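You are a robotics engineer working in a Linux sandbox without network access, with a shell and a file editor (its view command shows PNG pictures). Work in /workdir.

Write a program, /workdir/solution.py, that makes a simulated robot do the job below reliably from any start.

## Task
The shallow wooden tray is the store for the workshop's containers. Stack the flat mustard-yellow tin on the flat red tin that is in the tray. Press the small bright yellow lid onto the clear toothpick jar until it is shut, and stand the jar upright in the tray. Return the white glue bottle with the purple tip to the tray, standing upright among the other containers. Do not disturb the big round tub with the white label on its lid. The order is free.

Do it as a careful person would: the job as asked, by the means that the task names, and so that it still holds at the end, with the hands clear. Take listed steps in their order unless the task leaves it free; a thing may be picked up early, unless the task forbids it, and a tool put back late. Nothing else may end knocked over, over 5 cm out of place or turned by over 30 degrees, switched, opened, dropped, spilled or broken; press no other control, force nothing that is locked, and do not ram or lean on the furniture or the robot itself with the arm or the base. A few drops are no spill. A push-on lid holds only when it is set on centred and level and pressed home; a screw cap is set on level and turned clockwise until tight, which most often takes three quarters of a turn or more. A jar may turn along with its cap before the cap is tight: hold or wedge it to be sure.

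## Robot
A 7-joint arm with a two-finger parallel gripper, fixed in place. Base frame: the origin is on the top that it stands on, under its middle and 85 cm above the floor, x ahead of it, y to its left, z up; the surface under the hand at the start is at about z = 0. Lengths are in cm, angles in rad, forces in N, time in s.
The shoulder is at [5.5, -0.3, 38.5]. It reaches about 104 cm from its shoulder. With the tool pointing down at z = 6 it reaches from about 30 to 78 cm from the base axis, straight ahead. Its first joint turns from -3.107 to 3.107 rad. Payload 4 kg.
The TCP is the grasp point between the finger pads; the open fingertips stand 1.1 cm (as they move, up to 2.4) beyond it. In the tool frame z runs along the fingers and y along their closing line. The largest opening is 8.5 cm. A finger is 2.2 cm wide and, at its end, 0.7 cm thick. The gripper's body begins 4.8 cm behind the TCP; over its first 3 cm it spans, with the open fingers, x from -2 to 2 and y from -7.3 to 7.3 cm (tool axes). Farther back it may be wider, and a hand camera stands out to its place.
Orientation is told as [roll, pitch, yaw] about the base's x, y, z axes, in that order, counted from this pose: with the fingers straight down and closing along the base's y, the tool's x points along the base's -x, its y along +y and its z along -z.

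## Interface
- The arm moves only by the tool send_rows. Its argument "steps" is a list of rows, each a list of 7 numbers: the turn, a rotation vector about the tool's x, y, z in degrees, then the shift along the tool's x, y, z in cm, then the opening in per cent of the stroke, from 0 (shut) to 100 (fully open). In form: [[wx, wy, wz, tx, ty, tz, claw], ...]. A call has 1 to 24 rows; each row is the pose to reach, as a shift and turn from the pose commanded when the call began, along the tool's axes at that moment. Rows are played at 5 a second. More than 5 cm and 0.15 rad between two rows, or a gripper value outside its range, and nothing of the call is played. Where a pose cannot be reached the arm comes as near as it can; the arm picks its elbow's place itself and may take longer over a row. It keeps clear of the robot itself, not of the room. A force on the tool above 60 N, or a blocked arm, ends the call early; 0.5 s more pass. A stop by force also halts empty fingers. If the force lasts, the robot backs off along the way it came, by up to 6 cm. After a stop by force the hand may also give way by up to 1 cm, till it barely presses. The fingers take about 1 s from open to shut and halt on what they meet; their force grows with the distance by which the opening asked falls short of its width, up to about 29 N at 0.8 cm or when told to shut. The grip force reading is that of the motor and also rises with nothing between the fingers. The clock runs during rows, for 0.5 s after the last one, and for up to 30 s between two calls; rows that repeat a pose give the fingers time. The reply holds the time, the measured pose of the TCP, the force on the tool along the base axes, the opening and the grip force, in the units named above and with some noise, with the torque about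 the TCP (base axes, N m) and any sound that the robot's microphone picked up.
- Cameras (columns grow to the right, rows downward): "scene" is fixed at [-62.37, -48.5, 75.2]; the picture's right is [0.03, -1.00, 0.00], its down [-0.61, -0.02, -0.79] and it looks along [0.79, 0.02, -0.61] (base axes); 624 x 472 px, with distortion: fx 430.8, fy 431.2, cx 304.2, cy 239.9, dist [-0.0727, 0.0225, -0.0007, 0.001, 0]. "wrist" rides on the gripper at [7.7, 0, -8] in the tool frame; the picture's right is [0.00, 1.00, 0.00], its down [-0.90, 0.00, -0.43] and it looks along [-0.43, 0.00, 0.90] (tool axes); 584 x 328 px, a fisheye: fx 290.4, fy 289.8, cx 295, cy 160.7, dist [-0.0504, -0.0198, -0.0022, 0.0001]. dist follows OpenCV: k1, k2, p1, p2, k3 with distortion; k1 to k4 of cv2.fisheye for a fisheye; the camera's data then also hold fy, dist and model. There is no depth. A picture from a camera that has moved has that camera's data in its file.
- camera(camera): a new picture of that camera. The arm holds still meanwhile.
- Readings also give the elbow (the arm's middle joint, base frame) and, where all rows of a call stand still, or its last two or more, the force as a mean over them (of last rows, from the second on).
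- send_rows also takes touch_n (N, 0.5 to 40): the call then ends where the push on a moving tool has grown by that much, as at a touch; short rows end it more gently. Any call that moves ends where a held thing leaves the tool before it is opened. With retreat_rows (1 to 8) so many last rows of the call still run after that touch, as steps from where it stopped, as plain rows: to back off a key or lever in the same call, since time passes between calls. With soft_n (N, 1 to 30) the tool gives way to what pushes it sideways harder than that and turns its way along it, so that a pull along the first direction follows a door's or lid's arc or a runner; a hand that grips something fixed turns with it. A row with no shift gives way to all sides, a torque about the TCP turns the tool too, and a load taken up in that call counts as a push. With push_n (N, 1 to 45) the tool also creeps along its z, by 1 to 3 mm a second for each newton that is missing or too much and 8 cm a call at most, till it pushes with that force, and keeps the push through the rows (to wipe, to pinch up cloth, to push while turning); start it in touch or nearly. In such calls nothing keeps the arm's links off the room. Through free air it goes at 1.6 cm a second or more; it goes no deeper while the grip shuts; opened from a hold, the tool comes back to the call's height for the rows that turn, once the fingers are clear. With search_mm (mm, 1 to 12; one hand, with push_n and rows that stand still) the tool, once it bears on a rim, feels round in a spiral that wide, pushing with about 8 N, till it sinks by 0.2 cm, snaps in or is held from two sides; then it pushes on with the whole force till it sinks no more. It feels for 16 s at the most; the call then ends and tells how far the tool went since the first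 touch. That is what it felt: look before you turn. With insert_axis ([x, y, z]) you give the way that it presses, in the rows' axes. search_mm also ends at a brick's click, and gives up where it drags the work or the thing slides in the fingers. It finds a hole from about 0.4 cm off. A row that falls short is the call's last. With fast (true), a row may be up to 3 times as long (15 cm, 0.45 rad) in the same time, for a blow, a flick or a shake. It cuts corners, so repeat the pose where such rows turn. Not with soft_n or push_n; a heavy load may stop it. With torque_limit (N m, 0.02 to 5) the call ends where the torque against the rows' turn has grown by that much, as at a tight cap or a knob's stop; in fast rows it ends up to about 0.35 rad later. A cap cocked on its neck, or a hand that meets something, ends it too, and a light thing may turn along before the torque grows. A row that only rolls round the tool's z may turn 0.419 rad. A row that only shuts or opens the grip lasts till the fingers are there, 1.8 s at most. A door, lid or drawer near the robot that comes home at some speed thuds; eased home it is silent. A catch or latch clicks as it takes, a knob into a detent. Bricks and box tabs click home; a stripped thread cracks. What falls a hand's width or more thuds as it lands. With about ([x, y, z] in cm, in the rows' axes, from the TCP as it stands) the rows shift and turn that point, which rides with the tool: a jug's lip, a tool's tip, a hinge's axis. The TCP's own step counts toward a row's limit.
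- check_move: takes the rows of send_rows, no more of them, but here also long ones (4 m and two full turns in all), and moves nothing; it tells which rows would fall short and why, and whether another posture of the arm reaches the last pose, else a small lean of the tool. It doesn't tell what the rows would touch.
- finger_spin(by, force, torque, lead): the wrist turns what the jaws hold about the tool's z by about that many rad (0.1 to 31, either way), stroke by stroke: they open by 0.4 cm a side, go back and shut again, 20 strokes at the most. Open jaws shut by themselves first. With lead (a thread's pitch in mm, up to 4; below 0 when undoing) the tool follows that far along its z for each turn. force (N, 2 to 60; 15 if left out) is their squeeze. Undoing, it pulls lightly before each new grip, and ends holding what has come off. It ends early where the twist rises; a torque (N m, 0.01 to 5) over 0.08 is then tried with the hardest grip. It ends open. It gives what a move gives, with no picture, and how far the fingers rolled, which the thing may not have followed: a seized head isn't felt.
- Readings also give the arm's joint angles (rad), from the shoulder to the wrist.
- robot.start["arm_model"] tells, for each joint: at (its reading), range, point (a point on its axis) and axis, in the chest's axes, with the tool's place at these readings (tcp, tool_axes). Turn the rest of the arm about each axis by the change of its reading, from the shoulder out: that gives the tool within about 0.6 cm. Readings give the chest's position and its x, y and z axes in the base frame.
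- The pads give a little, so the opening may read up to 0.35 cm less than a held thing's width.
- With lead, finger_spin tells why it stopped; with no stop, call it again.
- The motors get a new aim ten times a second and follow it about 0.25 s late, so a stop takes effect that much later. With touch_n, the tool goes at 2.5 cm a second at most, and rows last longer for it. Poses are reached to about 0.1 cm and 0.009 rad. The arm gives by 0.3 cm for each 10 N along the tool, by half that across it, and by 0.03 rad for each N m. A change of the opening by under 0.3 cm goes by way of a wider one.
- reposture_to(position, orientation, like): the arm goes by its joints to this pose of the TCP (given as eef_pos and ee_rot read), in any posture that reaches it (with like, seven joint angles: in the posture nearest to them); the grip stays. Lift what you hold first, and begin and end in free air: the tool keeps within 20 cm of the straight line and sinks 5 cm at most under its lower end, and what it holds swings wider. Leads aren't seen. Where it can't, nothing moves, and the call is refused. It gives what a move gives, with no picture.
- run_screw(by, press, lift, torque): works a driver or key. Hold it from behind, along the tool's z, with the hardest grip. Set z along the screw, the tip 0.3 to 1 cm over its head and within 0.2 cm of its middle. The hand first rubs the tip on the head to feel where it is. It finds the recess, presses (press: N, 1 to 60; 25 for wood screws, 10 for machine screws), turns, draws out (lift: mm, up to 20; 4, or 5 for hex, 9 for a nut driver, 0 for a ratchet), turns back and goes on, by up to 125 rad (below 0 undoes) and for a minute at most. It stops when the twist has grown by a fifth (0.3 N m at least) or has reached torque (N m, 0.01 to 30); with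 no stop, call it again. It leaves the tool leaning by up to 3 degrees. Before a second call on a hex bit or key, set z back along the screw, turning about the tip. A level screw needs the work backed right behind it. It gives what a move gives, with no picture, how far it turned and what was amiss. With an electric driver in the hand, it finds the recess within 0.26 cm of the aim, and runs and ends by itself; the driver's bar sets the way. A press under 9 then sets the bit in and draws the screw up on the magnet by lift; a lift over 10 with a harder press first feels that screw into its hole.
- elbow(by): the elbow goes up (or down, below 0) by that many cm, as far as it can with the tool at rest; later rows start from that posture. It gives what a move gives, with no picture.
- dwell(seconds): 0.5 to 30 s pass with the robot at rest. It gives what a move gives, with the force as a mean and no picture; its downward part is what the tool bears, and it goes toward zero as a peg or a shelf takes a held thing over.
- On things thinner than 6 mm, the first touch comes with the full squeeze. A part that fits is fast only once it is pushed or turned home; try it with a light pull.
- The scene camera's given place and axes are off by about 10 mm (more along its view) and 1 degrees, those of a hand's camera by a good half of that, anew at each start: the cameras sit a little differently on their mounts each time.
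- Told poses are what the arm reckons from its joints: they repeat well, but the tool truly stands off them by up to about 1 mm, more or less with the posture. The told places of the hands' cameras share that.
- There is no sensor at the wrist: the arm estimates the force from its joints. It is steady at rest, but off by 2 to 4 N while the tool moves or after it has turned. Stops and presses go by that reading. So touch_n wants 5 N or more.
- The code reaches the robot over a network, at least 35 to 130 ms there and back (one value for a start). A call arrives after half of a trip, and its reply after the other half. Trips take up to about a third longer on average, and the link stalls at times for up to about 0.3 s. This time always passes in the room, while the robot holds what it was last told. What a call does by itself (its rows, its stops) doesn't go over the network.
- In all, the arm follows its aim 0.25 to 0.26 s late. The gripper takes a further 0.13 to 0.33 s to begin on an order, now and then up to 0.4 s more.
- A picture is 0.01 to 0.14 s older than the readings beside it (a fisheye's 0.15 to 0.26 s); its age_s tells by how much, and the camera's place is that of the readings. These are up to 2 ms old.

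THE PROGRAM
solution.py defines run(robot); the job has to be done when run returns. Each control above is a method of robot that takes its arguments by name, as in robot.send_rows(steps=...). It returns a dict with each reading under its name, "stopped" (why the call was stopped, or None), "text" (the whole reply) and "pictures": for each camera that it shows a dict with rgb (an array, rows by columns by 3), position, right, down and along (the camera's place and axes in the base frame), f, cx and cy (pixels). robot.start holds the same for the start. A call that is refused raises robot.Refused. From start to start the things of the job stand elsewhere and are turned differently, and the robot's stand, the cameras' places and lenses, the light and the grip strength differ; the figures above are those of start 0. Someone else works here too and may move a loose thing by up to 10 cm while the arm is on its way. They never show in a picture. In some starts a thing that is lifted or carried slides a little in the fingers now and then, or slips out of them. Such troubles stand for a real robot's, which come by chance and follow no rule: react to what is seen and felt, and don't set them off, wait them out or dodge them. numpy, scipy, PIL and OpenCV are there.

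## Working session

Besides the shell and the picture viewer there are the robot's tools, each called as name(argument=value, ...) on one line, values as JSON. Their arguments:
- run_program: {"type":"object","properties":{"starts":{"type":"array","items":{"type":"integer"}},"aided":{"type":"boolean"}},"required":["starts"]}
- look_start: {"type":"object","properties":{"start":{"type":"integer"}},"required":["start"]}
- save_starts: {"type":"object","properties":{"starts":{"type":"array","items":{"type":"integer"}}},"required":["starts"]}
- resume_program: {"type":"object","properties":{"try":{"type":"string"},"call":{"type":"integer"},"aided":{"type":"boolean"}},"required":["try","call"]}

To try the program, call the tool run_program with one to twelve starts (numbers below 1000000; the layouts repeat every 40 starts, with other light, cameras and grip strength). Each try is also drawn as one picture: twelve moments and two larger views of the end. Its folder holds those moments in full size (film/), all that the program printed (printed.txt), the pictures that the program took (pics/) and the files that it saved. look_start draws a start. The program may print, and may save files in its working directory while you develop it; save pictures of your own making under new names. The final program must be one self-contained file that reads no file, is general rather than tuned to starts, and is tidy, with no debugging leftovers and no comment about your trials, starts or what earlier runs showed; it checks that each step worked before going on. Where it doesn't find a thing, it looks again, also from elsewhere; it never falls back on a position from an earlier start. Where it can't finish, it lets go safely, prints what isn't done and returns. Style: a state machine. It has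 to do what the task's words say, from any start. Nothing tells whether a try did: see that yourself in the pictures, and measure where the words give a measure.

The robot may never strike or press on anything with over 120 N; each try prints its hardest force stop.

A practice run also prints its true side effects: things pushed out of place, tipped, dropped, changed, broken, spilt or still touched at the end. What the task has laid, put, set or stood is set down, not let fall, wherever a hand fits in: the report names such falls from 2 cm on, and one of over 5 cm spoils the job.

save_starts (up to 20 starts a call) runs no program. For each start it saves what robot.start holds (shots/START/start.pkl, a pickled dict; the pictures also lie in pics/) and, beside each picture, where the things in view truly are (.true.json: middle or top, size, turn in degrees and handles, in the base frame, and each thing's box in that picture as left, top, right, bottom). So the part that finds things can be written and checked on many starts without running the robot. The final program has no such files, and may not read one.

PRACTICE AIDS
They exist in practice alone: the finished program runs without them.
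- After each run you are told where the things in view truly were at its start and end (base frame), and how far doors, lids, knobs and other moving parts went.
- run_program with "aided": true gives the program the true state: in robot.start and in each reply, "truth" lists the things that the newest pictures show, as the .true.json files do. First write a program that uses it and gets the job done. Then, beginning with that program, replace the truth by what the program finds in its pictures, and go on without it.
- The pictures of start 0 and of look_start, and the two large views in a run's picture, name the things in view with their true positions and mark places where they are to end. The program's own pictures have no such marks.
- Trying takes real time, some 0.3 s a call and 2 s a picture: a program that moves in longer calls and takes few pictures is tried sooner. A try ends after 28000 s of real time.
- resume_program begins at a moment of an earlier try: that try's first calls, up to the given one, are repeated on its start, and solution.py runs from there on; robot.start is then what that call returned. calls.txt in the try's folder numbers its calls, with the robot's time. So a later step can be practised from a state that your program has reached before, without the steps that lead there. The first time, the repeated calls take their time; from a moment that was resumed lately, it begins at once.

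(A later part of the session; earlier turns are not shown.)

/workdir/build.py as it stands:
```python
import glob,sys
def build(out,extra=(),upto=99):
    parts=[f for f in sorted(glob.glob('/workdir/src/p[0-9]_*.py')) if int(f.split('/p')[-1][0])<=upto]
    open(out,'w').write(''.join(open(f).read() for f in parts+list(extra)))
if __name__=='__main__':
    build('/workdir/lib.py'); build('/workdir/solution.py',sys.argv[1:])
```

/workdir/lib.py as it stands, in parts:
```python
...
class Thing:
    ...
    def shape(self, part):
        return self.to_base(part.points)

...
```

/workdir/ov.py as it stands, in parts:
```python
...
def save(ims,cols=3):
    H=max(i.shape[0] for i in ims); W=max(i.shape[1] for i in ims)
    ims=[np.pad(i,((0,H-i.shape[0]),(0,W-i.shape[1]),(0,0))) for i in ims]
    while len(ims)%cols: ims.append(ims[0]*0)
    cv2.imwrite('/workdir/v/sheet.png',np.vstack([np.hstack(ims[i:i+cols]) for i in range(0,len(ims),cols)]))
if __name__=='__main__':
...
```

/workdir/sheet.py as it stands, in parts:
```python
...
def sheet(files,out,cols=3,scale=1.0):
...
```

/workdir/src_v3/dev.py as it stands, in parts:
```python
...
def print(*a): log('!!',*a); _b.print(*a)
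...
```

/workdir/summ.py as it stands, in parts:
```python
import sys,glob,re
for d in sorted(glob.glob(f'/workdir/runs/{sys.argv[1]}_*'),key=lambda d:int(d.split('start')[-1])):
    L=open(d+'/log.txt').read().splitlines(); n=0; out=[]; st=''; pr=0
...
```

run_program(starts=[1001,2362,3443,4564,5685,6806,7927,9048,10169,11290], aided=false)

```text
start 1001: the program ran to its end; ended at 356 s after 220 calls; force stops 0; side effects: none; picture: runs/028_start1001/film.png
truly, at the start (base frame, cm): wax tin middle [0.0, -23.0, 1.2], turned -90.0 degrees; stain tin middle [14.0, -40.5, 1.6], turned -90.0 degrees; toothpick jar middle [16.0, -23.0, 3.5], turned -90.0 degrees; parts tray top [7.0, -45.0, 0.4], turned -90.0 degrees; glue bottle middle [10.7, -76.3, 8.8], turned 48.0 degrees; wood filler tub middle [0.5, -42.5, 4.8], turned -90.0 degrees; lid middle [0.5, -42.5, 9.2], turned -90.0 degrees; wax tin lid middle [0.0, -23.0, 2.2], turned -90.0 degrees; parts tray middle [7.0, -45.0, 2.0], turned -90.0 degrees; stain tin lid middle [14.0, -40.5, 2.5], turned -90.0 degrees
truly, at the end (base frame, cm): wax tin middle [14.1, -40.6, 4.2], turned -113.0 degrees; stain tin middle [14.0, -40.5, 1.6], turned -90.0 degrees; toothpick jar middle [6.4, -50.1, 3.9], turned -82.0 degrees; parts tray top [7.0, -45.0, 0.4], turned -90.0 degrees; glue bottle middle [13.4, -49.1, 9.1], turned 54.0 degrees; wood filler tub middle [0.5, -42.5, 4.8], turned -90.0 degrees; toothpick jar lid middle [6.4, -50.1, 7.9], turned -18.0 degrees; lid middle [0.5, -42.5, 9.2], turned -90.0 degrees; wax tin lid middle [14.1, -40.6, 5.1], turned -113.0 degrees; toothpick middle [5.4, -49.5, 3.9], turned -98.0 degrees; toothpick middle [7.2, -51.4, 3.9], turned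 -159.0 degrees; toothpick middle [6.7, -51.5, 3.9], turned -175.0 degrees; toothpick middle [5.8, -51.1, 3.9], turned 43.0 degrees; toothpick middle [6.2, -51.5, 3.9], turned 62.0 degrees; toothpick middle [5.2, -50.5, 3.9], turned 155.0 degrees; toothpick middle [5.5, -51.1, 3.9], turned -80.0 degrees
carry: stopped in row 1: the held thing left the tool; the commanded pose is now the measured one
The lid has slid by 0.5 cm in the fingers.
carry: the lid needs a fresh grip
grasp: stopped in row 7: the held thing left the tool; the commanded pose is now the measured one
The bottle has slid by 0.7 cm in the fingers.

start 2362: the program ran to its end; ended at 214 s after 134 calls; force stops 0; side effects: none; picture: runs/028_start2362/film.png
truly, at the start (base frame, cm): wax tin middle [0.0, -28.0, 1.2], turned -90.0 degrees; stain tin middle [14.0, -45.5, 1.6], turned -90.0 degrees; toothpick jar middle [16.0, -28.0, 3.5], turned -90.0 degrees; parts tray top [7.0, -50.0, 0.4], turned -90.0 degrees; glue bottle middle [12.3, -87.9, 8.8], turned 147.0 degrees; wood filler tub middle [0.5, -47.5, 4.8], turned -90.0 degrees; lid middle [0.5, -47.5, 9.2], turned -90.0 degrees; wax tin lid middle [0.0, -28.0, 2.2], turned -90.0 degrees; parts tray middle [7.0, -50.0, 2.0], turned -90.0 degrees; stain tin lid middle [14.0, -45.5, 2.5], turned -90.0 degrees
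truly, at the end (base frame, cm): wax tin middle [14.1, -45.7, 4.2], turned -27.0 degrees; stain tin middle [14.0, -45.5, 1.6], turned -90.0 degrees; toothpick jar middle [7.0, -55.1, 3.9], turned -19.0 degrees; parts tray top [7.0, -50.0, 0.4], turned -90.0 degrees; glue bottle middle [13.8, -54.2, 9.1], turned 152.0 degrees; wood filler tub middle [0.5, -47.5, 4.8], turned -90.0 degrees; toothpick jar lid middle [7.0, -55.1, 7.9], turned -8.0 degrees; lid middle [0.5, -47.5, 9.2], turned -90.0 degrees; wax tin lid middle [14.1, -45.7, 5.1], turned -27.0 degrees; stain tin lid middle [14.0, -45.5, 2.5], turned -90.0 degrees; parts tray middle [7.0, -50.0, 2.0], turned -90.0 degrees
truly, parts that move: left low cupboard door turns from 0 (shut) to 108 (open) degrees: 0 at the start, 0 to 0 on the way, 0 at the end

start 3443: the program ran to its end; ended at 277 s after 160 calls; force stops 0; side effects: none; picture: runs/028_start3443/film.png
truly, at the start (base frame, cm): wax tin middle [0.0, -23.0, 1.2], turned -90.0 degrees; stain tin middle [14.0, -40.5, 1.6], turned -90.0 degrees; toothpick jar middle [16.0, -23.0, 3.5], turned -90.0 degrees; parts tray top [7.0, -45.0, 0.4], turned -90.0 degrees; glue bottle middle [11.2, -89.0, 8.8], turned -51.0 degrees; wood filler tub middle [0.5, -42.5, 4.8], turned -90.0 degrees; stain tin lid middle [14.0, -40.5, 2.5], turned -90.0 degrees; lid middle [0.5, -42.5, 9.2], turned -90.0 degrees; toothpick middle [14.7, -23.3, 3.5], turned 147.0 degrees; toothpick middle [16.1, -21.9, 3.6], turned -11.0 degrees; toothpick middle [15.8, -22.0, 3.5], turned 98.0 degrees; parts tray middle [7.0, -45.0, 2.0], turned -90.0 degrees; toothpick jar lid middle [17.0, -68.0, 1.4], turned -90.0 degrees
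truly, at the end (base frame, cm): wax tin middle [13.9, -40.7, 4.2], turned -113.0 degrees; stain tin middle [14.0, -40.5, 1.6], turned -90.0 degrees; toothpick jar middle [15.5, -47.7, 3.9], turned -103.0 degrees; glue bottle middle [9.0, -49.1, 9.1], turned -51.0 degrees; wood filler tub middle [0.5, -42.5, 4.8], turned -90.0 degrees; lid middle [0.5, -42.5, 9.2], turned -90.0 degrees; toothpick jar lid middle [15.5, -47.7, 7.9], turned -70.0 degrees; wax tin lid middle [13.9, -40.7, 5.1], turned -113.0 degrees; parts tray middle [7.0, -45.0, 2.0], turned -90.0 degrees; stain tin lid middle [14.0, -40.5, 2.5], turned -90.0 degrees
carry: stopped in row 8: the held thing left the tool; the commanded pose is now the measured one

start 4564: the program ran to its end; ended at 271 s after 156 calls; force stops 0; side effects: none; picture: runs/028_start4564/film.png
truly, at the start (base frame, cm): wax tin middle [19.8, -19.8, 1.2], turned -45.0 degrees; stain tin middle [42.1, -22.3, 1.6], turned -45.0 degrees; toothpick jar middle [31.1, -8.5, 3.5], turned -45.0 degrees; glue bottle middle [57.5, -71.6, 8.8], turned -137.0 degrees; wood filler tub middle [34.0, -33.2, 4.8], turned -45.0 degrees; lid middle [34.0, -33.2, 9.2], turned -45.0 degrees; parts tray middle [40.3, -30.4, 2.0], turned -45.0 degrees; wax tin lid middle [19.8, -19.8, 2.2], turned -45.0 degrees; stain tin lid middle [42.1, -22.3, 2.5], turned -45.0 degrees
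truly, at the end (base frame, cm): wax tin middle [42.2, -22.4, 4.2], turned -40.0 degrees; stain tin middle [42.1, -22.3, 1.6], turned -45.0 degrees; toothpick jar middle [43.5, -34.5, 3.9], turned -40.0 degrees; glue bottle middle [47.4, -28.8, 9.1], turned -61.0 degrees; wood filler tub middle [34.0, -33.2, 4.8], turned -45.0 degrees; lid middle [34.0, -33.2, 9.2], turned -45.0 degrees; toothpick jar lid middle [43.5, -34.5, 7.9], turned -12.0 degrees; wax tin lid middle [42.2, -22.4, 5.1], turned -40.0 degrees; parts tray middle [40.3, -30.4, 2.0], turned -45.0 degrees; stain tin lid middle [42.1, -22.3, 2.5], turned -45.0 degrees
truly, parts that move: left low cupboard door turns from 0 (shut) to 108 (open) degrees: 0 at the start, 0 to 0 on the way, 0 at the end
carry: stopped in row 14: the held thing left the tool; the commanded pose is now the measured one
The bottle has slid by 0.2 cm in the fingers.

start 5685: the program ran to its end; ended at 304 s after 175 calls; force stops 0; side effects: none; picture: runs/028_start5685/film.png
truly, at the start (base frame, cm): wax tin middle [19.8, -19.8, 1.2], turned -45.0 degrees; stain tin middle [42.1, -22.3, 1.6], turned -45.0 degrees; toothpick jar middle [31.1, -8.5, 3.5], turned -45.0 degrees; parts tray top [40.3, -30.4, 0.4], turned -45.0 degrees; glue bottle middle [39.5, -50.8, 8.8], turned 29.0 degrees; wood filler tub middle [34.0, -33.2, 4.8], turned -45.0 degrees; stain tin lid middle [42.1, -22.3, 2.5], turned -45.0 degrees; lid middle [34.0, -33.2, 9.2], turned -45.0 degrees
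truly, at the end (base frame, cm): wax tin middle [42.1, -22.2, 4.2], turned -42.0 degrees; stain tin middle [42.1, -22.3, 1.6], turned -45.0 degrees; toothpick jar middle [43.5, -34.5, 3.9], turned -38.0 degrees; parts tray top [40.3, -30.4, 0.4], turned -45.0 degrees; glue bottle middle [47.8, -28.6, 9.1], turned 119.0 degrees; wood filler tub middle [34.0, -33.2, 4.8], turned -45.0 degrees; toothpick jar lid middle [43.5, -34.5, 7.9], turned 11.0 degrees; lid middle [34.0, -33.2, 9.2], turned -45.0 degrees; wax tin lid middle [42.1, -22.2, 5.1], turned -42.0 degrees; stain tin lid middle [42.1, -22.3, 2.5], turned -45.0 degrees; parts tray middle [40.3, -30.4, 2.0], turned -45.0 degrees
carry: stopped in row 13: the held thing left the tool; the commanded pose is now the measured one
The bottle has slid by 0.1 cm in the fingers.
The bottle has slid by 0.4 cm in the fingers.

start 6806: the program ran to its end; ended at 215 s after 131 calls; force stops 0; side effects: none; picture: runs/028_start6806/film.png
truly, at the start (base frame, cm): wax tin middle [5.0, -28.0, 1.2], turned -90.0 degrees; stain tin middle [19.0, -45.5, 1.6], turned -90.0 degrees; toothpick jar middle [21.0, -28.0, 3.5], turned -90.0 degrees; parts tray top [12.0, -50.0, 0.4], turned -90.0 degrees; glue bottle middle [10.8, -83.8, 8.8], turned 23.0 degrees; wood filler tub middle [5.5, -47.5, 4.8], turned -90.0 degrees; toothpick middle [21.9, -28.0, 3.5], turned -152.0 degrees; toothpick middle [20.6, -26.7, 3.6], turned 5.0 degrees; toothpick middle [20.5, -27.2, 3.6], turned 114.0 degrees; toothpick middle [21.5, -28.4, 3.5], turned -42.0 degrees; toothpick middle [20.7, -28.0, 3.4], turned 130.0 degrees; toothpick middle [19.7, -28.3, 3.5], turned 147.0 degrees; toothpick middle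 [20.1, -28.9, 3.5], turned -90.0 degrees; wax tin lid middle [5.0, -28.0, 2.2], turned -90.0 degrees; stain tin lid middle [19.0, -45.5, 2.5], turned -90.0 degrees
truly, at the end (base frame, cm): wax tin middle [18.9, -45.6, 4.2], turned -32.0 degrees; stain tin middle [19.0, -45.5, 1.6], turned -90.0 degrees; toothpick jar middle [11.3, -55.2, 3.9], turned -22.0 degrees; glue bottle middle [18.2, -54.1, 9.1], turned 32.0 degrees; wood filler tub middle [5.5, -47.5, 4.8], turned -90.0 degrees; lid middle [5.5, -47.5, 9.2], turned -90.0 degrees; toothpick jar lid middle [11.3, -55.2, 7.9], turned -5.0 degrees; wax tin lid middle [18.9, -45.6, 5.1], turned -32.0 degrees; parts tray middle [12.0, -50.0, 2.0], turned -90.0 degrees; stain tin lid middle [19.0, -45.5, 2.5], turned -90.0 degrees

start 7927: the program ran to its end; ended at 210 s after 127 calls; force stops 0; side effects: none; picture: runs/028_start7927/film.png
truly, at the start (base frame, cm): wax tin middle [19.8, -19.8, 1.2], turned -45.0 degrees; stain tin middle [42.1, -22.3, 1.6], turned -45.0 degrees; toothpick jar middle [31.1, -8.5, 3.5], turned -45.0 degrees; glue bottle middle [56.0, -66.0, 8.8], turned -50.0 degrees; wood filler tub middle [34.0, -33.2, 4.8], turned -45.0 degrees; lid middle [34.0, -33.2, 9.2], turned -45.0 degrees; parts tray middle [40.3, -30.4, 2.0], turned -45.0 degrees; stain tin lid middle [42.1, -22.3, 2.5], turned -45.0 degrees; toothpick middle [31.1, -9.7, 3.5], turned -45.0 degrees; toothpick middle [32.2, -9.3, 3.6], turned -138.0 degrees; wax tin lid middle [19.8, -19.8, 2.2], turned -45.0 degrees; toothpick middle [30.2, -8.2, 3.6], turned 159.0 degrees; toothpick middle [29.9, -7.9, 3.6], turned 50.0 degrees; toothpick jar lid middle [63.7, -39.6, 1.4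], turned -45.0 degrees
truly, at the end (base frame, cm): wax tin middle [42.1, -22.3, 4.2], turned -41.0 degrees; toothpick jar middle [43.6, -34.4, 3.9], turned 21.0 degrees; parts tray top [40.3, -30.4, 0.4], turned -45.0 degrees; glue bottle middle [47.8, -28.6, 9.1], turned -31.0 degrees; wood filler tub middle [34.0, -33.2, 4.8], turned -45.0 degrees; toothpick jar lid middle [43.6, -34.4, 7.9], turned 50.0 degrees; lid middle [34.0, -33.2, 9.2], turned -45.0 degrees; wax tin lid middle [42.1, -22.3, 5.1], turned -41.0 degrees; stain tin lid middle [42.1, -22.3, 2.5], turned -45.0 degrees; parts tray middle [40.3, -30.4, 2.0], turned -45.0 degrees
truly, parts that move: left low cupboard door turns from 0 (shut) to 108 (open) degrees: 0 at the start, 0 to 0 on the way, 0 at the end

start 9048: the program ran to its end; ended at 256 s after 160 calls; force stops 0; side effects: none; picture: runs/028_start9048/film.png
truly, at the start (base frame, cm): wax tin middle [5.0, -28.0, 1.2], turned -90.0 degrees; stain tin middle [19.0, -45.5, 1.6], turned -90.0 degrees; toothpick jar middle [21.0, -28.0, 3.5], turned -90.0 degrees; parts tray top [12.0, -50.0, 0.4], turned -90.0 degrees; glue bottle middle [7.3, -67.4, 8.8], turned 126.0 degrees; wood filler tub middle [5.5, -47.5, 4.8], turned -90.0 degrees; stain tin lid middle [19.0, -45.5, 2.5], turned -90.0 degrees; lid middle [5.5, -47.5, 9.2], turned -90.0 degrees; parts tray middle [12.0, -50.0, 2.0], turned -90.0 degrees; toothpick jar lid middle [22.0, -73.0, 1.4], turned -90.0 degrees; wax tin lid middle [5.0, -28.0, 2.2], turned -90.0 degrees
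truly, at the end (base frame, cm): wax tin middle [18.9, -45.4, 4.2], turned -32.0 degrees; stain tin middle [19.0, -45.5, 1.6], turned -90.0 degrees; toothpick jar middle [11.6, -55.1, 3.9], turned -22.0 degrees; parts tray top [12.0, -50.0, 0.4], turned -90.0 degrees; glue bottle middle [18.4, -53.8, 9.1], turned 168.0 degrees; wood filler tub middle [5.5, -47.5, 4.8], turned -90.0 degrees; toothpick jar lid middle [11.6, -55.1, 7.9], turned 55.0 degrees; lid middle [5.5, -47.5, 9.2], turned -90.0 degrees; wax tin lid middle [18.9, -45.4, 5.1], turned -32.0 degrees; stain tin lid middle [19.0, -45.5, 2.5], turned -90.0 degrees; parts tray middle [12.0, -50.0, 2.0], turned -90.0 degrees
truly, parts that move: left low cupboard door turns from 0 (shut) to 108 (open) degrees: 0 at the start, 0 to 0 on the way, 0 at the end
carry: stopped in row 8: the held thing left the tool; the commanded pose is now the measured one

start 10169: the program ran to its end; ended at 230 s after 130 calls; force stops 0; side effects: none; picture: runs/028_start10169/film.png
truly, at the start (base frame, cm): wax tin middle [0.0, -23.0, 1.2], turned -90.0 degrees; stain tin middle [14.0, -40.5, 1.6], turned -90.0 degrees; toothpick jar middle [16.0, -23.0, 3.5], turned -90.0 degrees; parts tray top [7.0, -45.0, 0.4], turned -90.0 degrees; glue bottle middle [17.2, -78.7, 8.8], turned 142.0 degrees; wood filler tub middle [0.5, -42.5, 4.8], turned -90.0 degrees; stain tin lid middle [14.0, -40.5, 2.5], turned -90.0 degrees; lid middle [0.5, -42.5, 9.2], turned -90.0 degrees
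truly, at the end (base frame, cm): wax tin middle [14.0, -40.6, 4.2], turned -113.0 degrees; stain tin middle [14.0, -40.5, 1.6], turned -90.0 degrees; toothpick jar middle [6.5, -50.2, 3.9], turned -72.0 degrees; glue bottle middle [13.6, -49.0, 9.1], turned 142.0 degrees; wood filler tub middle [0.5, -42.5, 4.8], turned -90.0 degrees; lid middle [0.5, -42.5, 9.2], turned -90.0 degrees; toothpick jar lid middle [6.5, -50.2, 7.9], turned -68.0 degrees; wax tin lid middle [14.0, -40.6, 5.1], turned -113.0 degrees; parts tray middle [7.0, -45.0, 2.0], turned -90.0 degrees; stain tin lid middle [14.0, -40.5, 2.5], turned -90.0 degrees

start 11290: the program ran to its end; ended at 224 s after 134 calls; force stops 0; side effects: none; picture: runs/028_start11290/film.png
truly, at the start (base frame, cm): wax tin middle [0.0, -23.0, 1.2], turned -90.0 degrees; stain tin middle [14.0, -40.5, 1.6], turned -90.0 degrees; toothpick jar middle [16.0, -23.0, 3.5], turned -90.0 degrees; parts tray top [7.0, -45.0, 0.4], turned -90.0 degrees; glue bottle middle [0.3, -62.0, 8.8], turned -49.0 degrees; wood filler tub middle [0.5, -42.5, 4.8], turned -90.0 degrees; toothpick middle [15.2, -23.4, 3.5], turned -122.0 degrees; stain tin lid middle [14.0, -40.5, 2.5], turned -90.0 degrees
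truly, at the end (base frame, cm): wax tin middle [14.0, -40.4, 4.2], turned -53.0 degrees; stain tin middle [14.0, -40.5, 1.6], turned -90.0 degrees; toothpick jar middle [6.5, -49.9, 3.9], turned -83.0 degrees; glue bottle middle [13.4, -49.0, 9.1], turned -5.0 degrees; wood filler tub middle [0.5, -42.5, 4.8], turned -90.0 degrees; lid middle [0.5, -42.5, 9.2], turned -90.0 degrees; toothpick jar lid middle [6.5, -49.9, 7.9], turned -71.0 degrees; wax tin lid middle [14.0, -40.4, 5.1], turned -53.0 degrees; parts tray middle [7.0, -45.0, 2.0], turned -90.0 degrees; stain tin lid middle [14.0, -40.5, 2.5], turned -90.0 degrees
```

```bash
cd /workdir && ls runs/028_start1001 runs/028_start1001/film | head -40; python -c "
from PIL import Image; print(Image.open('runs/028_start1001/film.png').size)"
```

```text
runs/028_start1001:
calls.txt
film
film.png
pics
printed.txt
solution.py

runs/028_start1001/film:
00_0s.png
01_17s.png
02_39s.png
03_60s.png
04_81s.png
05_107s.png
06_133s.png
07_167s.png
08_198s.png
09_249s.png
10_296s.png
11_356s.png
(1280, 1000)
```

View /workdir/runs/028_start1001/film.png

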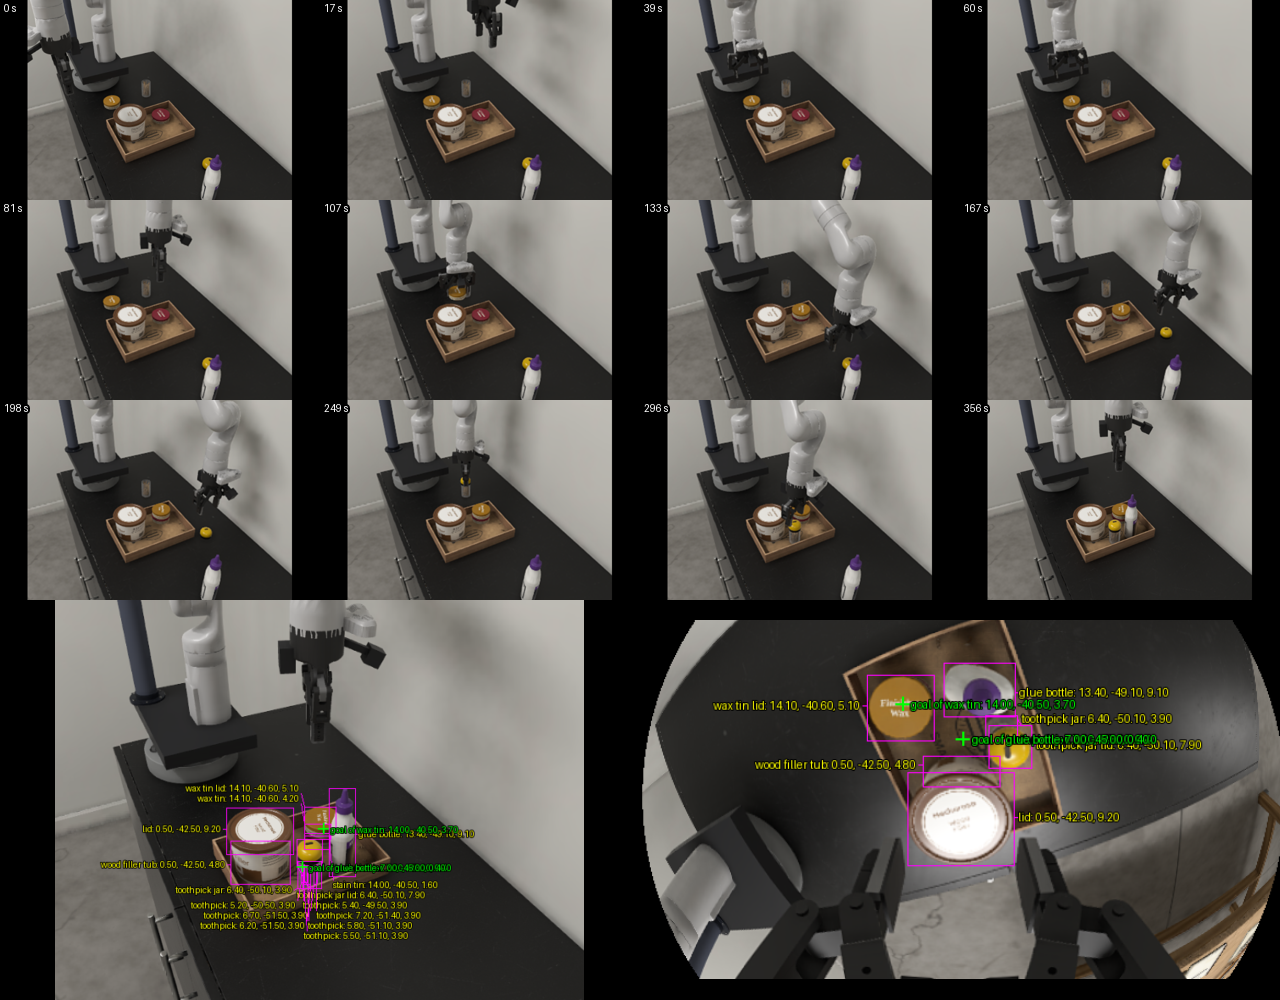

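```bash
cd /workdir && cat > ends.py <<'E'
import sys,glob,cv2,numpy as np
ims=[]
for d in sorted(glob.glob(f'runs/{sys.argv[1]}_*'),key=lambda d:int(d.split('start')[-1])):
    im=cv2.imread(sorted(glob.glob(d+'/film/*.png'))[-1]); h,w=im.shape[:2]
    im=cv2.resize(im[int(h*.22):int(h*.9),int(w*.2):int(w*.8)],(340,290),interpolation=cv2.INTER_CUBIC)
    cv2.putText(im,d.split('start')[-1],(4,16),0,0.55,(0,0,255),2); ims.append(im)
c=5 if len(ims)<=10 else 4
while len(ims)%c: ims.append(ims[0]*0)
cv2.imwrite('v/sheet.png',np.vstack([np.hstack(ims[i:i+c]) for i in range(0,len(ims),c)]))
E
python ends.py 028
```

```text
(no output)
```

View /workdir/v/sheet.png

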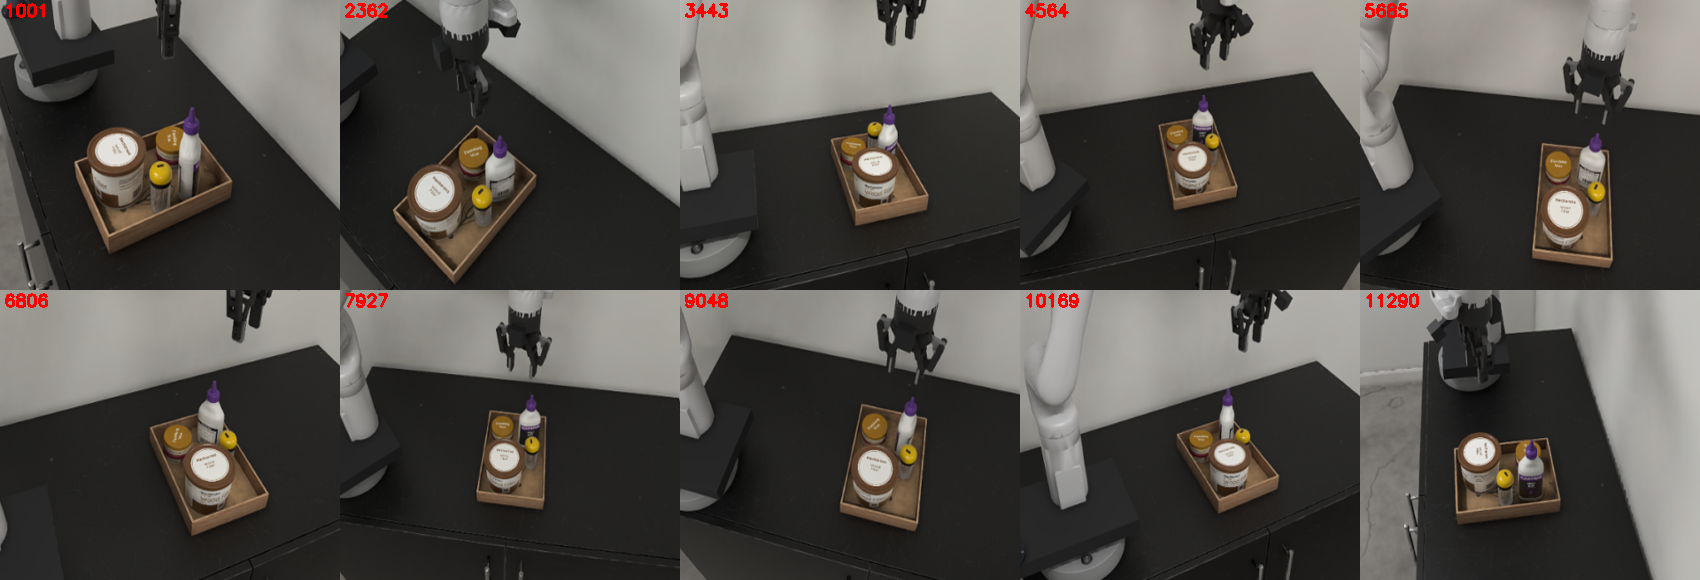

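run_program(starts=[20011,21012,22013,23014,24015,25016,26017,27018,28019,29020], aided=false)

```text
start 20011: the program ran to its end; ended at 222 s after 130 calls; force stops 0; side effects: none; picture: runs/029_start20011/film.png
truly, at the start (base frame, cm): wax tin middle [16.3, -23.3, 1.2], turned -45.0 degrees; stain tin middle [38.5, -25.8, 1.6], turned -45.0 degrees; toothpick jar middle [27.6, -12.0, 3.5], turned -45.0 degrees; parts tray top [36.8, -33.9, 0.4], turned -45.0 degrees; glue bottle middle [65.5, -54.4, 8.8], turned 35.0 degrees; wood filler tub middle [30.4, -36.8, 4.8], turned -45.0 degrees; lid middle [30.4, -36.8, 9.2], turned -45.0 degrees; parts tray middle [36.8, -33.9, 2.0], turned -45.0 degrees; wax tin lid middle [16.3, -23.3, 2.2], turned -45.0 degrees; stain tin lid middle [38.5, -25.8, 2.5], turned -45.0 degrees; toothpick middle [27.5, -13.3, 3.5], turned -45.0 degrees; toothpick middle [26.9, -13.1, 3.5], turned -168.0 degrees; toothpick middle [28.3, -13.2, 3.5], turned 97.0 degrees; toothpick middle [27.0, -12.5, 3.6], turned -60.0 degrees; toothpick middle [26.7, -11.8, 3.6], turned 159.0 degrees; toothpick middle [26.4, -11.4, 3.6], turned 50.0 degrees
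truly, at the end (base frame, cm): toothpick jar middle [40.0, -38.0, 3.9], turned -34.0 degrees; parts tray top [36.8, -33.9, 0.4], turned -45.0 degrees; glue bottle middle [44.3, -32.1, 9.1], turned 37.0 degrees; wood filler tub middle [30.4, -36.8, 4.8], turned -45.0 degrees; toothpick jar lid middle [40.0, -38.0, 7.9], turned -122.0 degrees; lid middle [30.4, -36.8, 9.2], turned -45.0 degrees; wax tin lid middle [38.6, -25.7, 5.1], turned 23.0 degrees; stain tin lid middle [38.6, -25.8, 2.5], turned -45.0 degrees; parts tray middle [36.8, -33.9, 2.0], turned -45.0 degrees
truly, parts that move: left low cupboard door turns from 0 (shut) to 108 (open) degrees: 0 at the start, 0 to 0 on the way, 0 at the end

start 21012: the program ran to its end; ended at 259 s after 154 calls; force stops 0; side effects: none; picture: runs/029_start21012/film.png
truly, at the start (base frame, cm): wax tin middle [19.8, -19.8, 1.2], turned -45.0 degrees; stain tin middle [42.1, -22.3, 1.6], turned -45.0 degrees; toothpick jar middle [31.1, -8.5, 3.5], turned -45.0 degrees; glue bottle middle [54.6, -62.1, 8.8], turned 136.0 degrees; wood filler tub middle [34.0, -33.2, 4.8], turned -45.0 degrees; lid middle [34.0, -33.2, 9.2], turned -45.0 degrees; parts tray middle [40.3, -30.4, 2.0], turned -45.0 degrees; stain tin lid middle [42.1, -22.3, 2.5], turned -45.0 degrees; toothpick middle [31.9, -9.7, 3.5], turned 97.0 degrees; toothpick middle [31.1, -9.7, 3.5], turned -45.0 degrees; wax tin lid middle [19.8, -19.8, 2.2], turned -45.0 degrees; toothpick middle [30.2, -8.2, 3.6], turned 159.0 degrees; toothpick middle [29.9, -7.9, 3.6], turned 50.0 degrees; toothpick middle [30.7, -7.4, 3.5], turned 18.0 degrees; toothpick jar lid middle [63.7, -39.6, 1.4], turned -45.0 degrees
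truly, at the end (base frame, cm): wax tin middle [42.1, -22.3, 4.2], turned -41.0 degrees; stain tin middle [42.1, -22.3, 1.6], turned -45.0 degrees; toothpick jar middle [43.9, -34.2, 3.9], turned 19.0 degrees; glue bottle middle [48.0, -27.1, 9.1], turned 155.0 degrees; wood filler tub middle [34.0, -33.2, 4.8], turned -45.0 degrees; lid middle [34.0, -33.2, 9.2], turned -45.0 degrees; toothpick jar lid middle [43.9, -34.2, 7.9], turned 39.0 degrees; wax tin lid middle [42.1, -22.3, 5.1], turned -41.0 degrees; parts tray middle [40.3, -30.4, 2.0], turned -45.0 degrees; stain tin lid middle [42.1, -22.3, 2.5], turned -45.0 degrees
truly, parts that move: left low cupboard door turns from 0 (shut) to 108 (open) degrees: 0 at the start, 0 to 0 on the way, 0 at the end
choose: no way is found to move the shut jar
The bottle has slid by 2.4 cm in the fingers.
carry: the bottle needs a fresh grip
choose: no way is found to move the shut jar
choose: no way is found to move the shut jar
Not done: the shut jar does not stand in the tray.

start 22013: the program ran to its end; ended at 236 s after 132 calls; force stops 0; side effects: none; picture: runs/029_start22013/film.png
truly, at the start (base frame, cm): wax tin middle [16.3, -23.3, 1.2], turned -45.0 degrees; stain tin middle [38.5, -25.8, 1.6], turned -45.0 degrees; toothpick jar middle [27.6, -12.0, 3.5], turned -45.0 degrees; parts tray top [36.8, -33.9, 0.4], turned -45.0 degrees; glue bottle middle [35.5, -57.3, 8.8], turned 143.0 degrees; wood filler tub middle [30.4, -36.8, 4.8], turned -45.0 degrees; toothpick middle [26.7, -11.4, 3.5], turned 143.0 degrees; stain tin lid middle [38.5, -25.8, 2.5], turned -45.0 degrees; lid middle [30.4, -36.8, 9.2], turned -45.0 degrees; parts tray middle [36.8, -33.9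, 2.0], turned -45.0 degrees; wax tin lid middle [16.3, -23.3, 2.2], turned -45.0 degrees
truly, at the end (base frame, cm): wax tin middle [38.6, -25.7, 4.2], turned 34.0 degrees; toothpick jar middle [39.9, -38.0, 3.9], turned -31.0 degrees; parts tray top [36.8, -33.9, 0.4], turned -45.0 degrees; glue bottle middle [44.1, -32.0, 9.1], turned -164.0 degrees; wood filler tub middle [30.4, -36.8, 4.8], turned -45.0 degrees; toothpick jar lid middle [39.9, -38.0, 7.9], turned -24.0 degrees; lid middle [30.4, -36.8, 9.2], turned -45.0 degrees; wax tin lid middle [38.6, -25.7, 5.1], turned 34.0 degrees; stain tin lid middle [38.6, -25.8, 2.5], turned -45.0 degrees; parts tray middle [36.8, -33.9, 2.0], turned -45.0 degrees
truly, parts that move: left low cupboard door turns from 0 (shut) to 108 (open) degrees: 0 at the start, 0 to 0 on the way, 0 at the end

start 23014: the program ran to its end; ended at 248 s after 135 calls; force stops 0; side effects: none; picture: runs/029_start23014/film.png
truly, at the start (base frame, cm): wax tin middle [19.8, -19.8, 1.2], turned -45.0 degrees; stain tin middle [42.1, -22.3, 1.6], turned -45.0 degrees; toothpick jar middle [31.1, -8.5, 3.5], turned -45.0 degrees; parts tray top [40.3, -30.4, 0.4], turned -45.0 degrees; glue bottle middle [51.5, -61.6, 8.8], turned 5.0 degrees; wood filler tub middle [34.0, -33.2, 4.8], turned -45.0 degrees; toothpick middle [30.8, -9.3, 3.5], turned -77.0 degrees; stain tin lid middle [42.1, -22.3, 2.5], turned -45.0 degrees; wax tin lid middle [19.8, -19.8, 2.2], turned -45.0 degrees; lid middle [34.0, -33.2, 9.2], turned -45.0 degrees; parts tray middle [40.3, -30.4, 2.0], turned -45.0 degrees
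truly, at the end (base frame, cm): wax tin middle [42.1, -22.3, 4.2], turned 9.0 degrees; stain tin middle [42.1, -22.3, 1.6], turned -45.0 degrees; toothpick jar middle [43.6, -34.5, 3.9], turned -33.0 degrees; glue bottle middle [47.8, -28.5, 9.1], turned 24.0 degrees; wood filler tub middle [34.0, -33.2, 4.8], turned -45.0 degrees; lid middle [34.0, -33.2, 9.2], turned -45.0 degrees; toothpick jar lid middle [43.6, -34.5, 7.9], turned -23.0 degrees; wax tin lid middle [42.1, -22.3, 5.1], turned 9.0 degrees; parts tray middle [40.3, -30.4, 2.0], turned -45.0 degrees; stain tin lid middle [42.1, -22.3, 2.5], turned -45.0 degrees

start 24015: the program ran to its end; ended at 214 s after 133 calls; force stops 0; side effects: none; picture: runs/029_start24015/film.png
truly, at the start (base frame, cm): wax tin middle [5.0, -28.0, 1.2], turned -90.0 degrees; stain tin middle [19.0, -45.5, 1.6], turned -90.0 degrees; toothpick jar middle [21.0, -28.0, 3.5], turned -90.0 degrees; parts tray top [12.0, -50.0, 0.4], turned -90.0 degrees; glue bottle middle [4.5, -74.5, 8.8], turned -42.0 degrees; wood filler tub middle [5.5, -47.5, 4.8], turned -90.0 degrees; toothpick middle [20.7, -28.0, 3.4], turned 130.0 degrees; toothpick middle [20.1, -28.9, 3.5], turned -90.0 degrees; toothpick middle [19.7, -28.3, 3.5], turned 147.0 degrees; stain tin lid middle [19.0, -45.5, 2.5], turned -90.0 degrees; wax tin lid middle [5.0, -28.0, 2.2], turned -90.0 degrees; lid middle [5.5, -47.5, 9.2], turned -90.0 degrees
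truly, at the end (base frame, cm): wax tin middle [18.9, -45.5, 4.2], turned -32.0 degrees; stain tin middle [19.0, -45.5, 1.6], turned -90.0 degrees; toothpick jar middle [11.2, -55.2, 3.9], turned -22.0 degrees; glue bottle middle [18.0, -53.9, 9.1], turned -28.0 degrees; wood filler tub middle [5.5, -47.5, 4.8], turned -90.0 degrees; lid middle [5.5, -47.5, 9.2], turned -90.0 degrees; toothpick jar lid middle [11.2, -55.2, 7.9], turned -6.0 degrees; wax tin lid middle [18.9, -45.5, 5.1], turned -32.0 degrees; parts tray middle [12.0, -50.0, 2.0], turned -90.0 degrees; stain tin lid middle [19.0, -45.5, 2.5], turned -90.0 degrees
truly, parts that move: left low cupboard door turns from 0 (shut) to 108 (open) degrees: 0 at the start, 0 to 0 on the way, 0 at the end

start 25016: the program ran to its end; ended at 222 s after 132 calls; force stops 0; side effects: none; picture: runs/029_start25016/film.png
truly, at the start (base frame, cm): wax tin middle [0.0, -23.0, 1.2], turned -90.0 degrees; stain tin middle [14.0, -40.5, 1.6], turned -90.0 degrees; toothpick jar middle [16.0, -23.0, 3.5], turned -90.0 degrees; parts tray top [7.0, -45.0, 0.4], turned -90.0 degrees; glue bottle middle [14.8, -82.1, 8.8], turned 2.0 degrees; wood filler tub middle [0.5, -42.5, 4.8], turned -90.0 degrees; lid middle [0.5, -42.5, 9.2], turned -90.0 degrees; wax tin lid middle [0.0, -23.0, 2.2], turned -90.0 degrees; parts tray middle [7.0, -45.0, 2.0], turned -90.0 degrees; stain tin lid middle [14.0, -40.5, 2.5], turned -90.0 degrees
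truly, at the end (base frame, cm): wax tin middle [14.0, -40.7, 4.2], turned -113.0 degrees; stain tin middle [14.0, -40.5, 1.6], turned -90.0 degrees; toothpick jar middle [6.4, -50.2, 3.9], turned -83.0 degrees; parts tray top [7.0, -45.0, 0.4], turned -90.0 degrees; glue bottle middle [13.5, -49.0, 9.1], turned 5.0 degrees; wood filler tub middle [0.5, -42.5, 4.8], turned -90.0 degrees; toothpick jar lid middle [6.4, -50.2, 7.9], turned -90.0 degrees; lid middle [0.5, -42.5, 9.2], turned -90.0 degrees; wax tin lid middle [14.0, -40.7, 5.1], turned -113.0 degrees; toothpick middle [7.0, -51.5, 3.9], turned -160.0 degrees; toothpick middle [5.7, -51.0, 3.9], turned 43.0 degrees; toothpick middle [5.4, -51.0, 3.9], turned -82.0 degrees; toothpick middle [6.0, -51.6, 3.9], turned 60.0 degrees; stain tin lid middle [14.0, -40.5, 2.5], turned -90.0 degrees; parts tray middle [7.0, -45.0, 2.0], turned -90.0 degrees

start 26017: the program ran to its end; ended at 212 s after 126 calls; force stops 0; side effects: none; picture: runs/029_start26017/film.png
truly, at the start (base frame, cm): wax tin middle [0.0, -28.0, 1.2], turned -90.0 degrees; stain tin middle [14.0, -45.5, 1.6], turned -90.0 degrees; toothpick jar middle [16.0, -28.0, 3.5], turned -90.0 degrees; parts tray top [7.0, -50.0, 0.4], turned -90.0 degrees; glue bottle middle [12.0, -83.3, 8.8], turned -16.0 degrees; wood filler tub middle [0.5, -47.5, 4.8], turned -90.0 degrees; lid middle [0.5, -47.5, 9.2], turned -90.0 degrees; stain tin lid middle [14.0, -45.5, 2.5], turned -90.0 degrees; parts tray middle [7.0, -50.0, 2.0], turned -90.0 degrees; toothpick jar lid middle [17.0, -73.0, 1.4], turned -90.0 degrees; toothpick middle [15.7, -29.4, 3.5], turned 52.0 degrees; wax tin lid middle [0.0, -28.0,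 2.2], turned -90.0 degrees
truly, at the end (base frame, cm): wax tin middle [14.0, -45.5, 4.2], turned -27.0 degrees; stain tin middle [14.0, -45.5, 1.6], turned -90.0 degrees; toothpick jar middle [6.3, -55.1, 3.9], turned -19.0 degrees; glue bottle middle [13.5, -53.9, 9.1], turned -12.0 degrees; wood filler tub middle [0.5, -47.5, 4.8], turned -90.0 degrees; lid middle [0.5, -47.5, 9.2], turned -90.0 degrees; toothpick jar lid middle [6.3, -55.1, 7.9], turned -18.0 degrees; wax tin lid middle [14.0, -45.5, 5.1], turned -27.0 degrees; parts tray middle [7.0, -50.0, 2.0], turned -90.0 degrees; stain tin lid middle [14.0, -45.5, 2.5], turned -90.0 degrees
truly, parts that move: left low cupboard door turns from 0 (shut) to 108 (open) degrees: 0 at the start, 0 to 0 on the way, 0 at the end

start 27018: the program ran to its end; ended at 213 s after 133 calls; force stops 0; side effects: none; picture: runs/029_start27018/film.png
truly, at the start (base frame, cm): wax tin middle [5.0, -28.0, 1.2], turned -90.0 degrees; stain tin middle [19.0, -45.5, 1.6], turned -90.0 degrees; toothpick jar middle [21.0, -28.0, 3.5], turned -90.0 degrees; glue bottle middle [0.1, -85.6, 8.8], turned 139.0 degrees; wood filler tub middle [5.5, -47.5, 4.8], turned -90.0 degrees; lid middle [5.5, -47.5, 9.2], turned -90.0 degrees; wax tin lid middle [5.0, -28.0, 2.2], turned -90.0 degrees; parts tray middle [12.0, -50.0, 2.0], turned -90.0 degrees; stain tin lid middle [19.0, -45.5, 2.5], turned -90.0 degrees
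truly, at the end (base frame, cm): wax tin middle [19.1, -45.6, 4.2], turned -31.0 degrees; stain tin middle [19.0, -45.5, 1.6], turned -90.0 degrees; toothpick jar middle [11.6, -55.0, 3.9], turned -22.0 degrees; parts tray top [12.0, -50.0, 0.4], turned -90.0 degrees; glue bottle middle [18.7, -54.3, 9.1], turned 157.0 degrees; wood filler tub middle [5.5, -47.5, 4.8], turned -90.0 degrees; toothpick jar lid middle [11.6, -55.0, 7.9], turned -6.0 degrees; lid middle [5.5, -47.5, 9.2], turned -90.0 degrees; wax tin lid middle [19.1, -45.6, 5.1], turned -31.0 degrees; stain tin lid middle [19.0, -45.5, 2.5], turned -90.0 degrees; parts tray middle [12.0, -50.0, 2.0], turned -90.0 degrees
truly, parts that move: left low cupboard door turns from 0 (shut) to 108 (open) degrees: 0 at the start, 0 to 0 on the way, 0 at the end

start 28019: the program ran to its end; ended at 271 s after 158 calls; force stops 0; side effects: none; picture: runs/029_start28019/film.png
truly, at the start (base frame, cm): wax tin middle [5.0, -28.0, 1.2], turned -90.0 degrees; stain tin middle [19.0, -45.5, 1.6], turned -90.0 degrees; toothpick jar middle [21.0, -28.0, 3.5], turned -90.0 degrees; parts tray top [12.0, -50.0, 0.4], turned -90.0 degrees; glue bottle middle [30.3, -77.3, 8.8], turned 115.0 degrees; wood filler tub middle [5.5, -47.5, 4.8], turned -90.0 degrees; toothpick middle [22.0, -27.7, 3.5], turned -136.0 degrees; toothpick middle [22.3, -28.1, 3.5], turned 99.0 degrees; toothpick middle [21.1, -26.9, 3.6], turned -11.0 degrees; toothpick middle [21.9, -28.0, 3.5], turned -152.0 degrees; toothpick middle [21.5, -28.4, 3.5], turned -42.0 degrees; toothpick middle [21.4, -28.7, 3.5], turned 50.0 degrees; toothpick middle [20.7, -28.0, 3.4], turned 130.0 degrees; toothpick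 middle [20.9, -28.7, 3.5], turned -90.0 degrees; toothpick middle [20.6, -28.8, 3.5], turned 4.0 degrees; toothpick middle [20.4, -28.6, 3.6], turned 20.0 degrees
truly, at the end (base frame, cm): wax tin middle [19.1, -45.4, 4.2], turned -32.0 degrees; stain tin middle [19.0, -45.5, 1.6], turned -90.0 degrees; toothpick jar middle [11.7, -55.2, 3.9], turned -92.0 degrees; parts tray top [12.0, -50.0, 0.4], turned -90.0 degrees; glue bottle middle [18.8, -54.0, 9.1], turned 110.0 degrees; wood filler tub middle [5.5, -47.5, 4.8], turned -90.0 degrees; lid middle [5.5, -47.5, 9.2], turned -90.0 degrees; toothpick jar lid middle [11.7, -55.2, 7.9], turned -66.0 degrees; wax tin lid middle [19.1, -45.4, 5.1], turned -32.0 degrees; parts tray middle [12.0, -50.0, 2.0], turned -90.0 degrees; stain tin lid middle [19.0, -45.5, 2.5], turned -90.0 degrees
truly, parts that move: left low cupboard door turns from 0 (shut) to 108 (open) degrees: 0 at the start, 0 to 0 on the way, 0 at the end
carry: stopped in row 12: the held thing left the tool; the commanded pose is now the measured one

start 29020: the program ran to its end; ended at 270 s after 160 calls; force stops 0; side effects: none; picture: runs/029_start29020/film.png
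truly, at the start (base frame, cm): wax tin middle [19.8, -19.8, 1.2], turned -45.0 degrees; stain tin middle [42.1, -22.3, 1.6], turned -45.0 degrees; toothpick jar middle [31.1, -8.5, 3.5], turned -45.0 degrees; parts tray top [40.3, -30.4, 0.4], turned -45.0 degrees; glue bottle middle [54.3, -65.8, 8.8], turned -161.0 degrees; wood filler tub middle [33.9, -33.2, 4.8], turned -45.0 degrees; stain tin lid middle [42.1, -22.3, 2.5], turned -45.0 degrees; lid middle [33.9, -33.2, 9.2], turned -45.0 degrees; parts tray middle [40.3, -30.4, 2.0], turned -45.0 degrees
truly, at the end (base frame, cm): wax tin middle [42.0, -22.4, 4.2], turned 159.0 degrees; stain tin middle [42.1, -22.3, 1.6], turned -45.0 degrees; toothpick jar middle [43.5, -34.5, 3.9], turned 21.0 degrees; glue bottle middle [47.8, -28.5, 9.1], turned -138.0 degrees; wood filler tub middle [33.9, -33.2, 4.8], turned -45.0 degrees; lid middle [33.9, -33.2, 9.2], turned -45.0 degrees; toothpick jar lid middle [43.5, -34.5, 7.9], turned 54.0 degrees; wax tin lid middle [42.0, -22.4, 5.1], turned 159.0 degrees; parts tray middle [40.3, -30.4, 2.0], turned -45.0 degrees; stain tin lid middle [42.1, -22.3, 2.5], turned -45.0 degrees
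truly, parts that move: left low cupboard door turns from 0 (shut) to 108 (open) degrees: 0 at the start, 0 to 0 on the way, 0 at the end
carry: stopped in row 8: the held thing left the tool; the commanded pose is now the measured one
The mustard tin has slid by 0.4 cm in the fingers.
```

```bash
cd /workdir && cp solution.py final_v1.py && python build.py src/dev.py && ls runs/029_start21012/pics | head -4 && grep -c . runs/029_start21012/calls.txt
```

```text
000_scene.json
000_scene.png
000_wrist.json
000_wrist.png
154
```

run_program(starts=[21012], aided=true)

```text
start 21012: the program ran to its end; ended at 217 s after 129 calls; force stops 0; side effects: none; picture: runs/030_start21012/film.png
truly, at the start (base frame, cm): wax tin middle [19.8, -19.8, 1.2], turned -45.0 degrees; stain tin middle [42.1, -22.3, 1.6], turned -45.0 degrees; toothpick jar middle [31.1, -8.5, 3.5], turned -45.0 degrees; glue bottle middle [54.6, -62.1, 8.8], turned 136.0 degrees; wood filler tub middle [34.0, -33.2, 4.8], turned -45.0 degrees; lid middle [34.0, -33.2, 9.2], turned -45.0 degrees; parts tray middle [40.3, -30.4, 2.0], turned -45.0 degrees; stain tin lid middle [42.1, -22.3, 2.5], turned -45.0 degrees; toothpick middle [31.9, -9.7, 3.5], turned 97.0 degrees; toothpick middle [31.1, -9.7, 3.5], turned -45.0 degrees; wax tin lid middle [19.8, -19.8, 2.2], turned -45.0 degrees; toothpick middle [30.2, -8.2, 3.6], turned 159.0 degrees; toothpick middle [29.9, -7.9, 3.6], turned 50.0 degrees; toothpick middle [30.7, -7.4, 3.5], turned 18.0 degrees; toothpick jar lid middle [63.7, -39.6, 1.4], turned -45.0 degrees
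truly, at the end (base frame, cm): wax tin middle [42.1, -22.3, 4.2], turned -41.0 degrees; stain tin middle [42.1, -22.3, 1.6], turned -45.0 degrees; toothpick jar middle [44.0, -34.3, 3.9], turned 21.0 degrees; glue bottle middle [47.7, -28.6, 9.1], turned 154.0 degrees; wood filler tub middle [34.0, -33.2, 4.8], turned -45.0 degrees; lid middle [34.0, -33.2, 9.2], turned -45.0 degrees; toothpick jar lid middle [44.0, -34.3, 7.9], turned 38.0 degrees; wax tin lid middle [42.1, -22.3, 5.1], turned -41.0 degrees; parts tray middle [40.3, -30.4, 2.0], turned -45.0 degrees; stain tin lid middle [42.1, -22.3, 2.5], turned -45.0 degrees
truly, parts that move: left low cupboard door turns from 0 (shut) to 108 (open) degrees: 0 at the start, 0 to 0 on the way, 0 at the end
The bottle has slid by 0.6 cm in the fingers.
```

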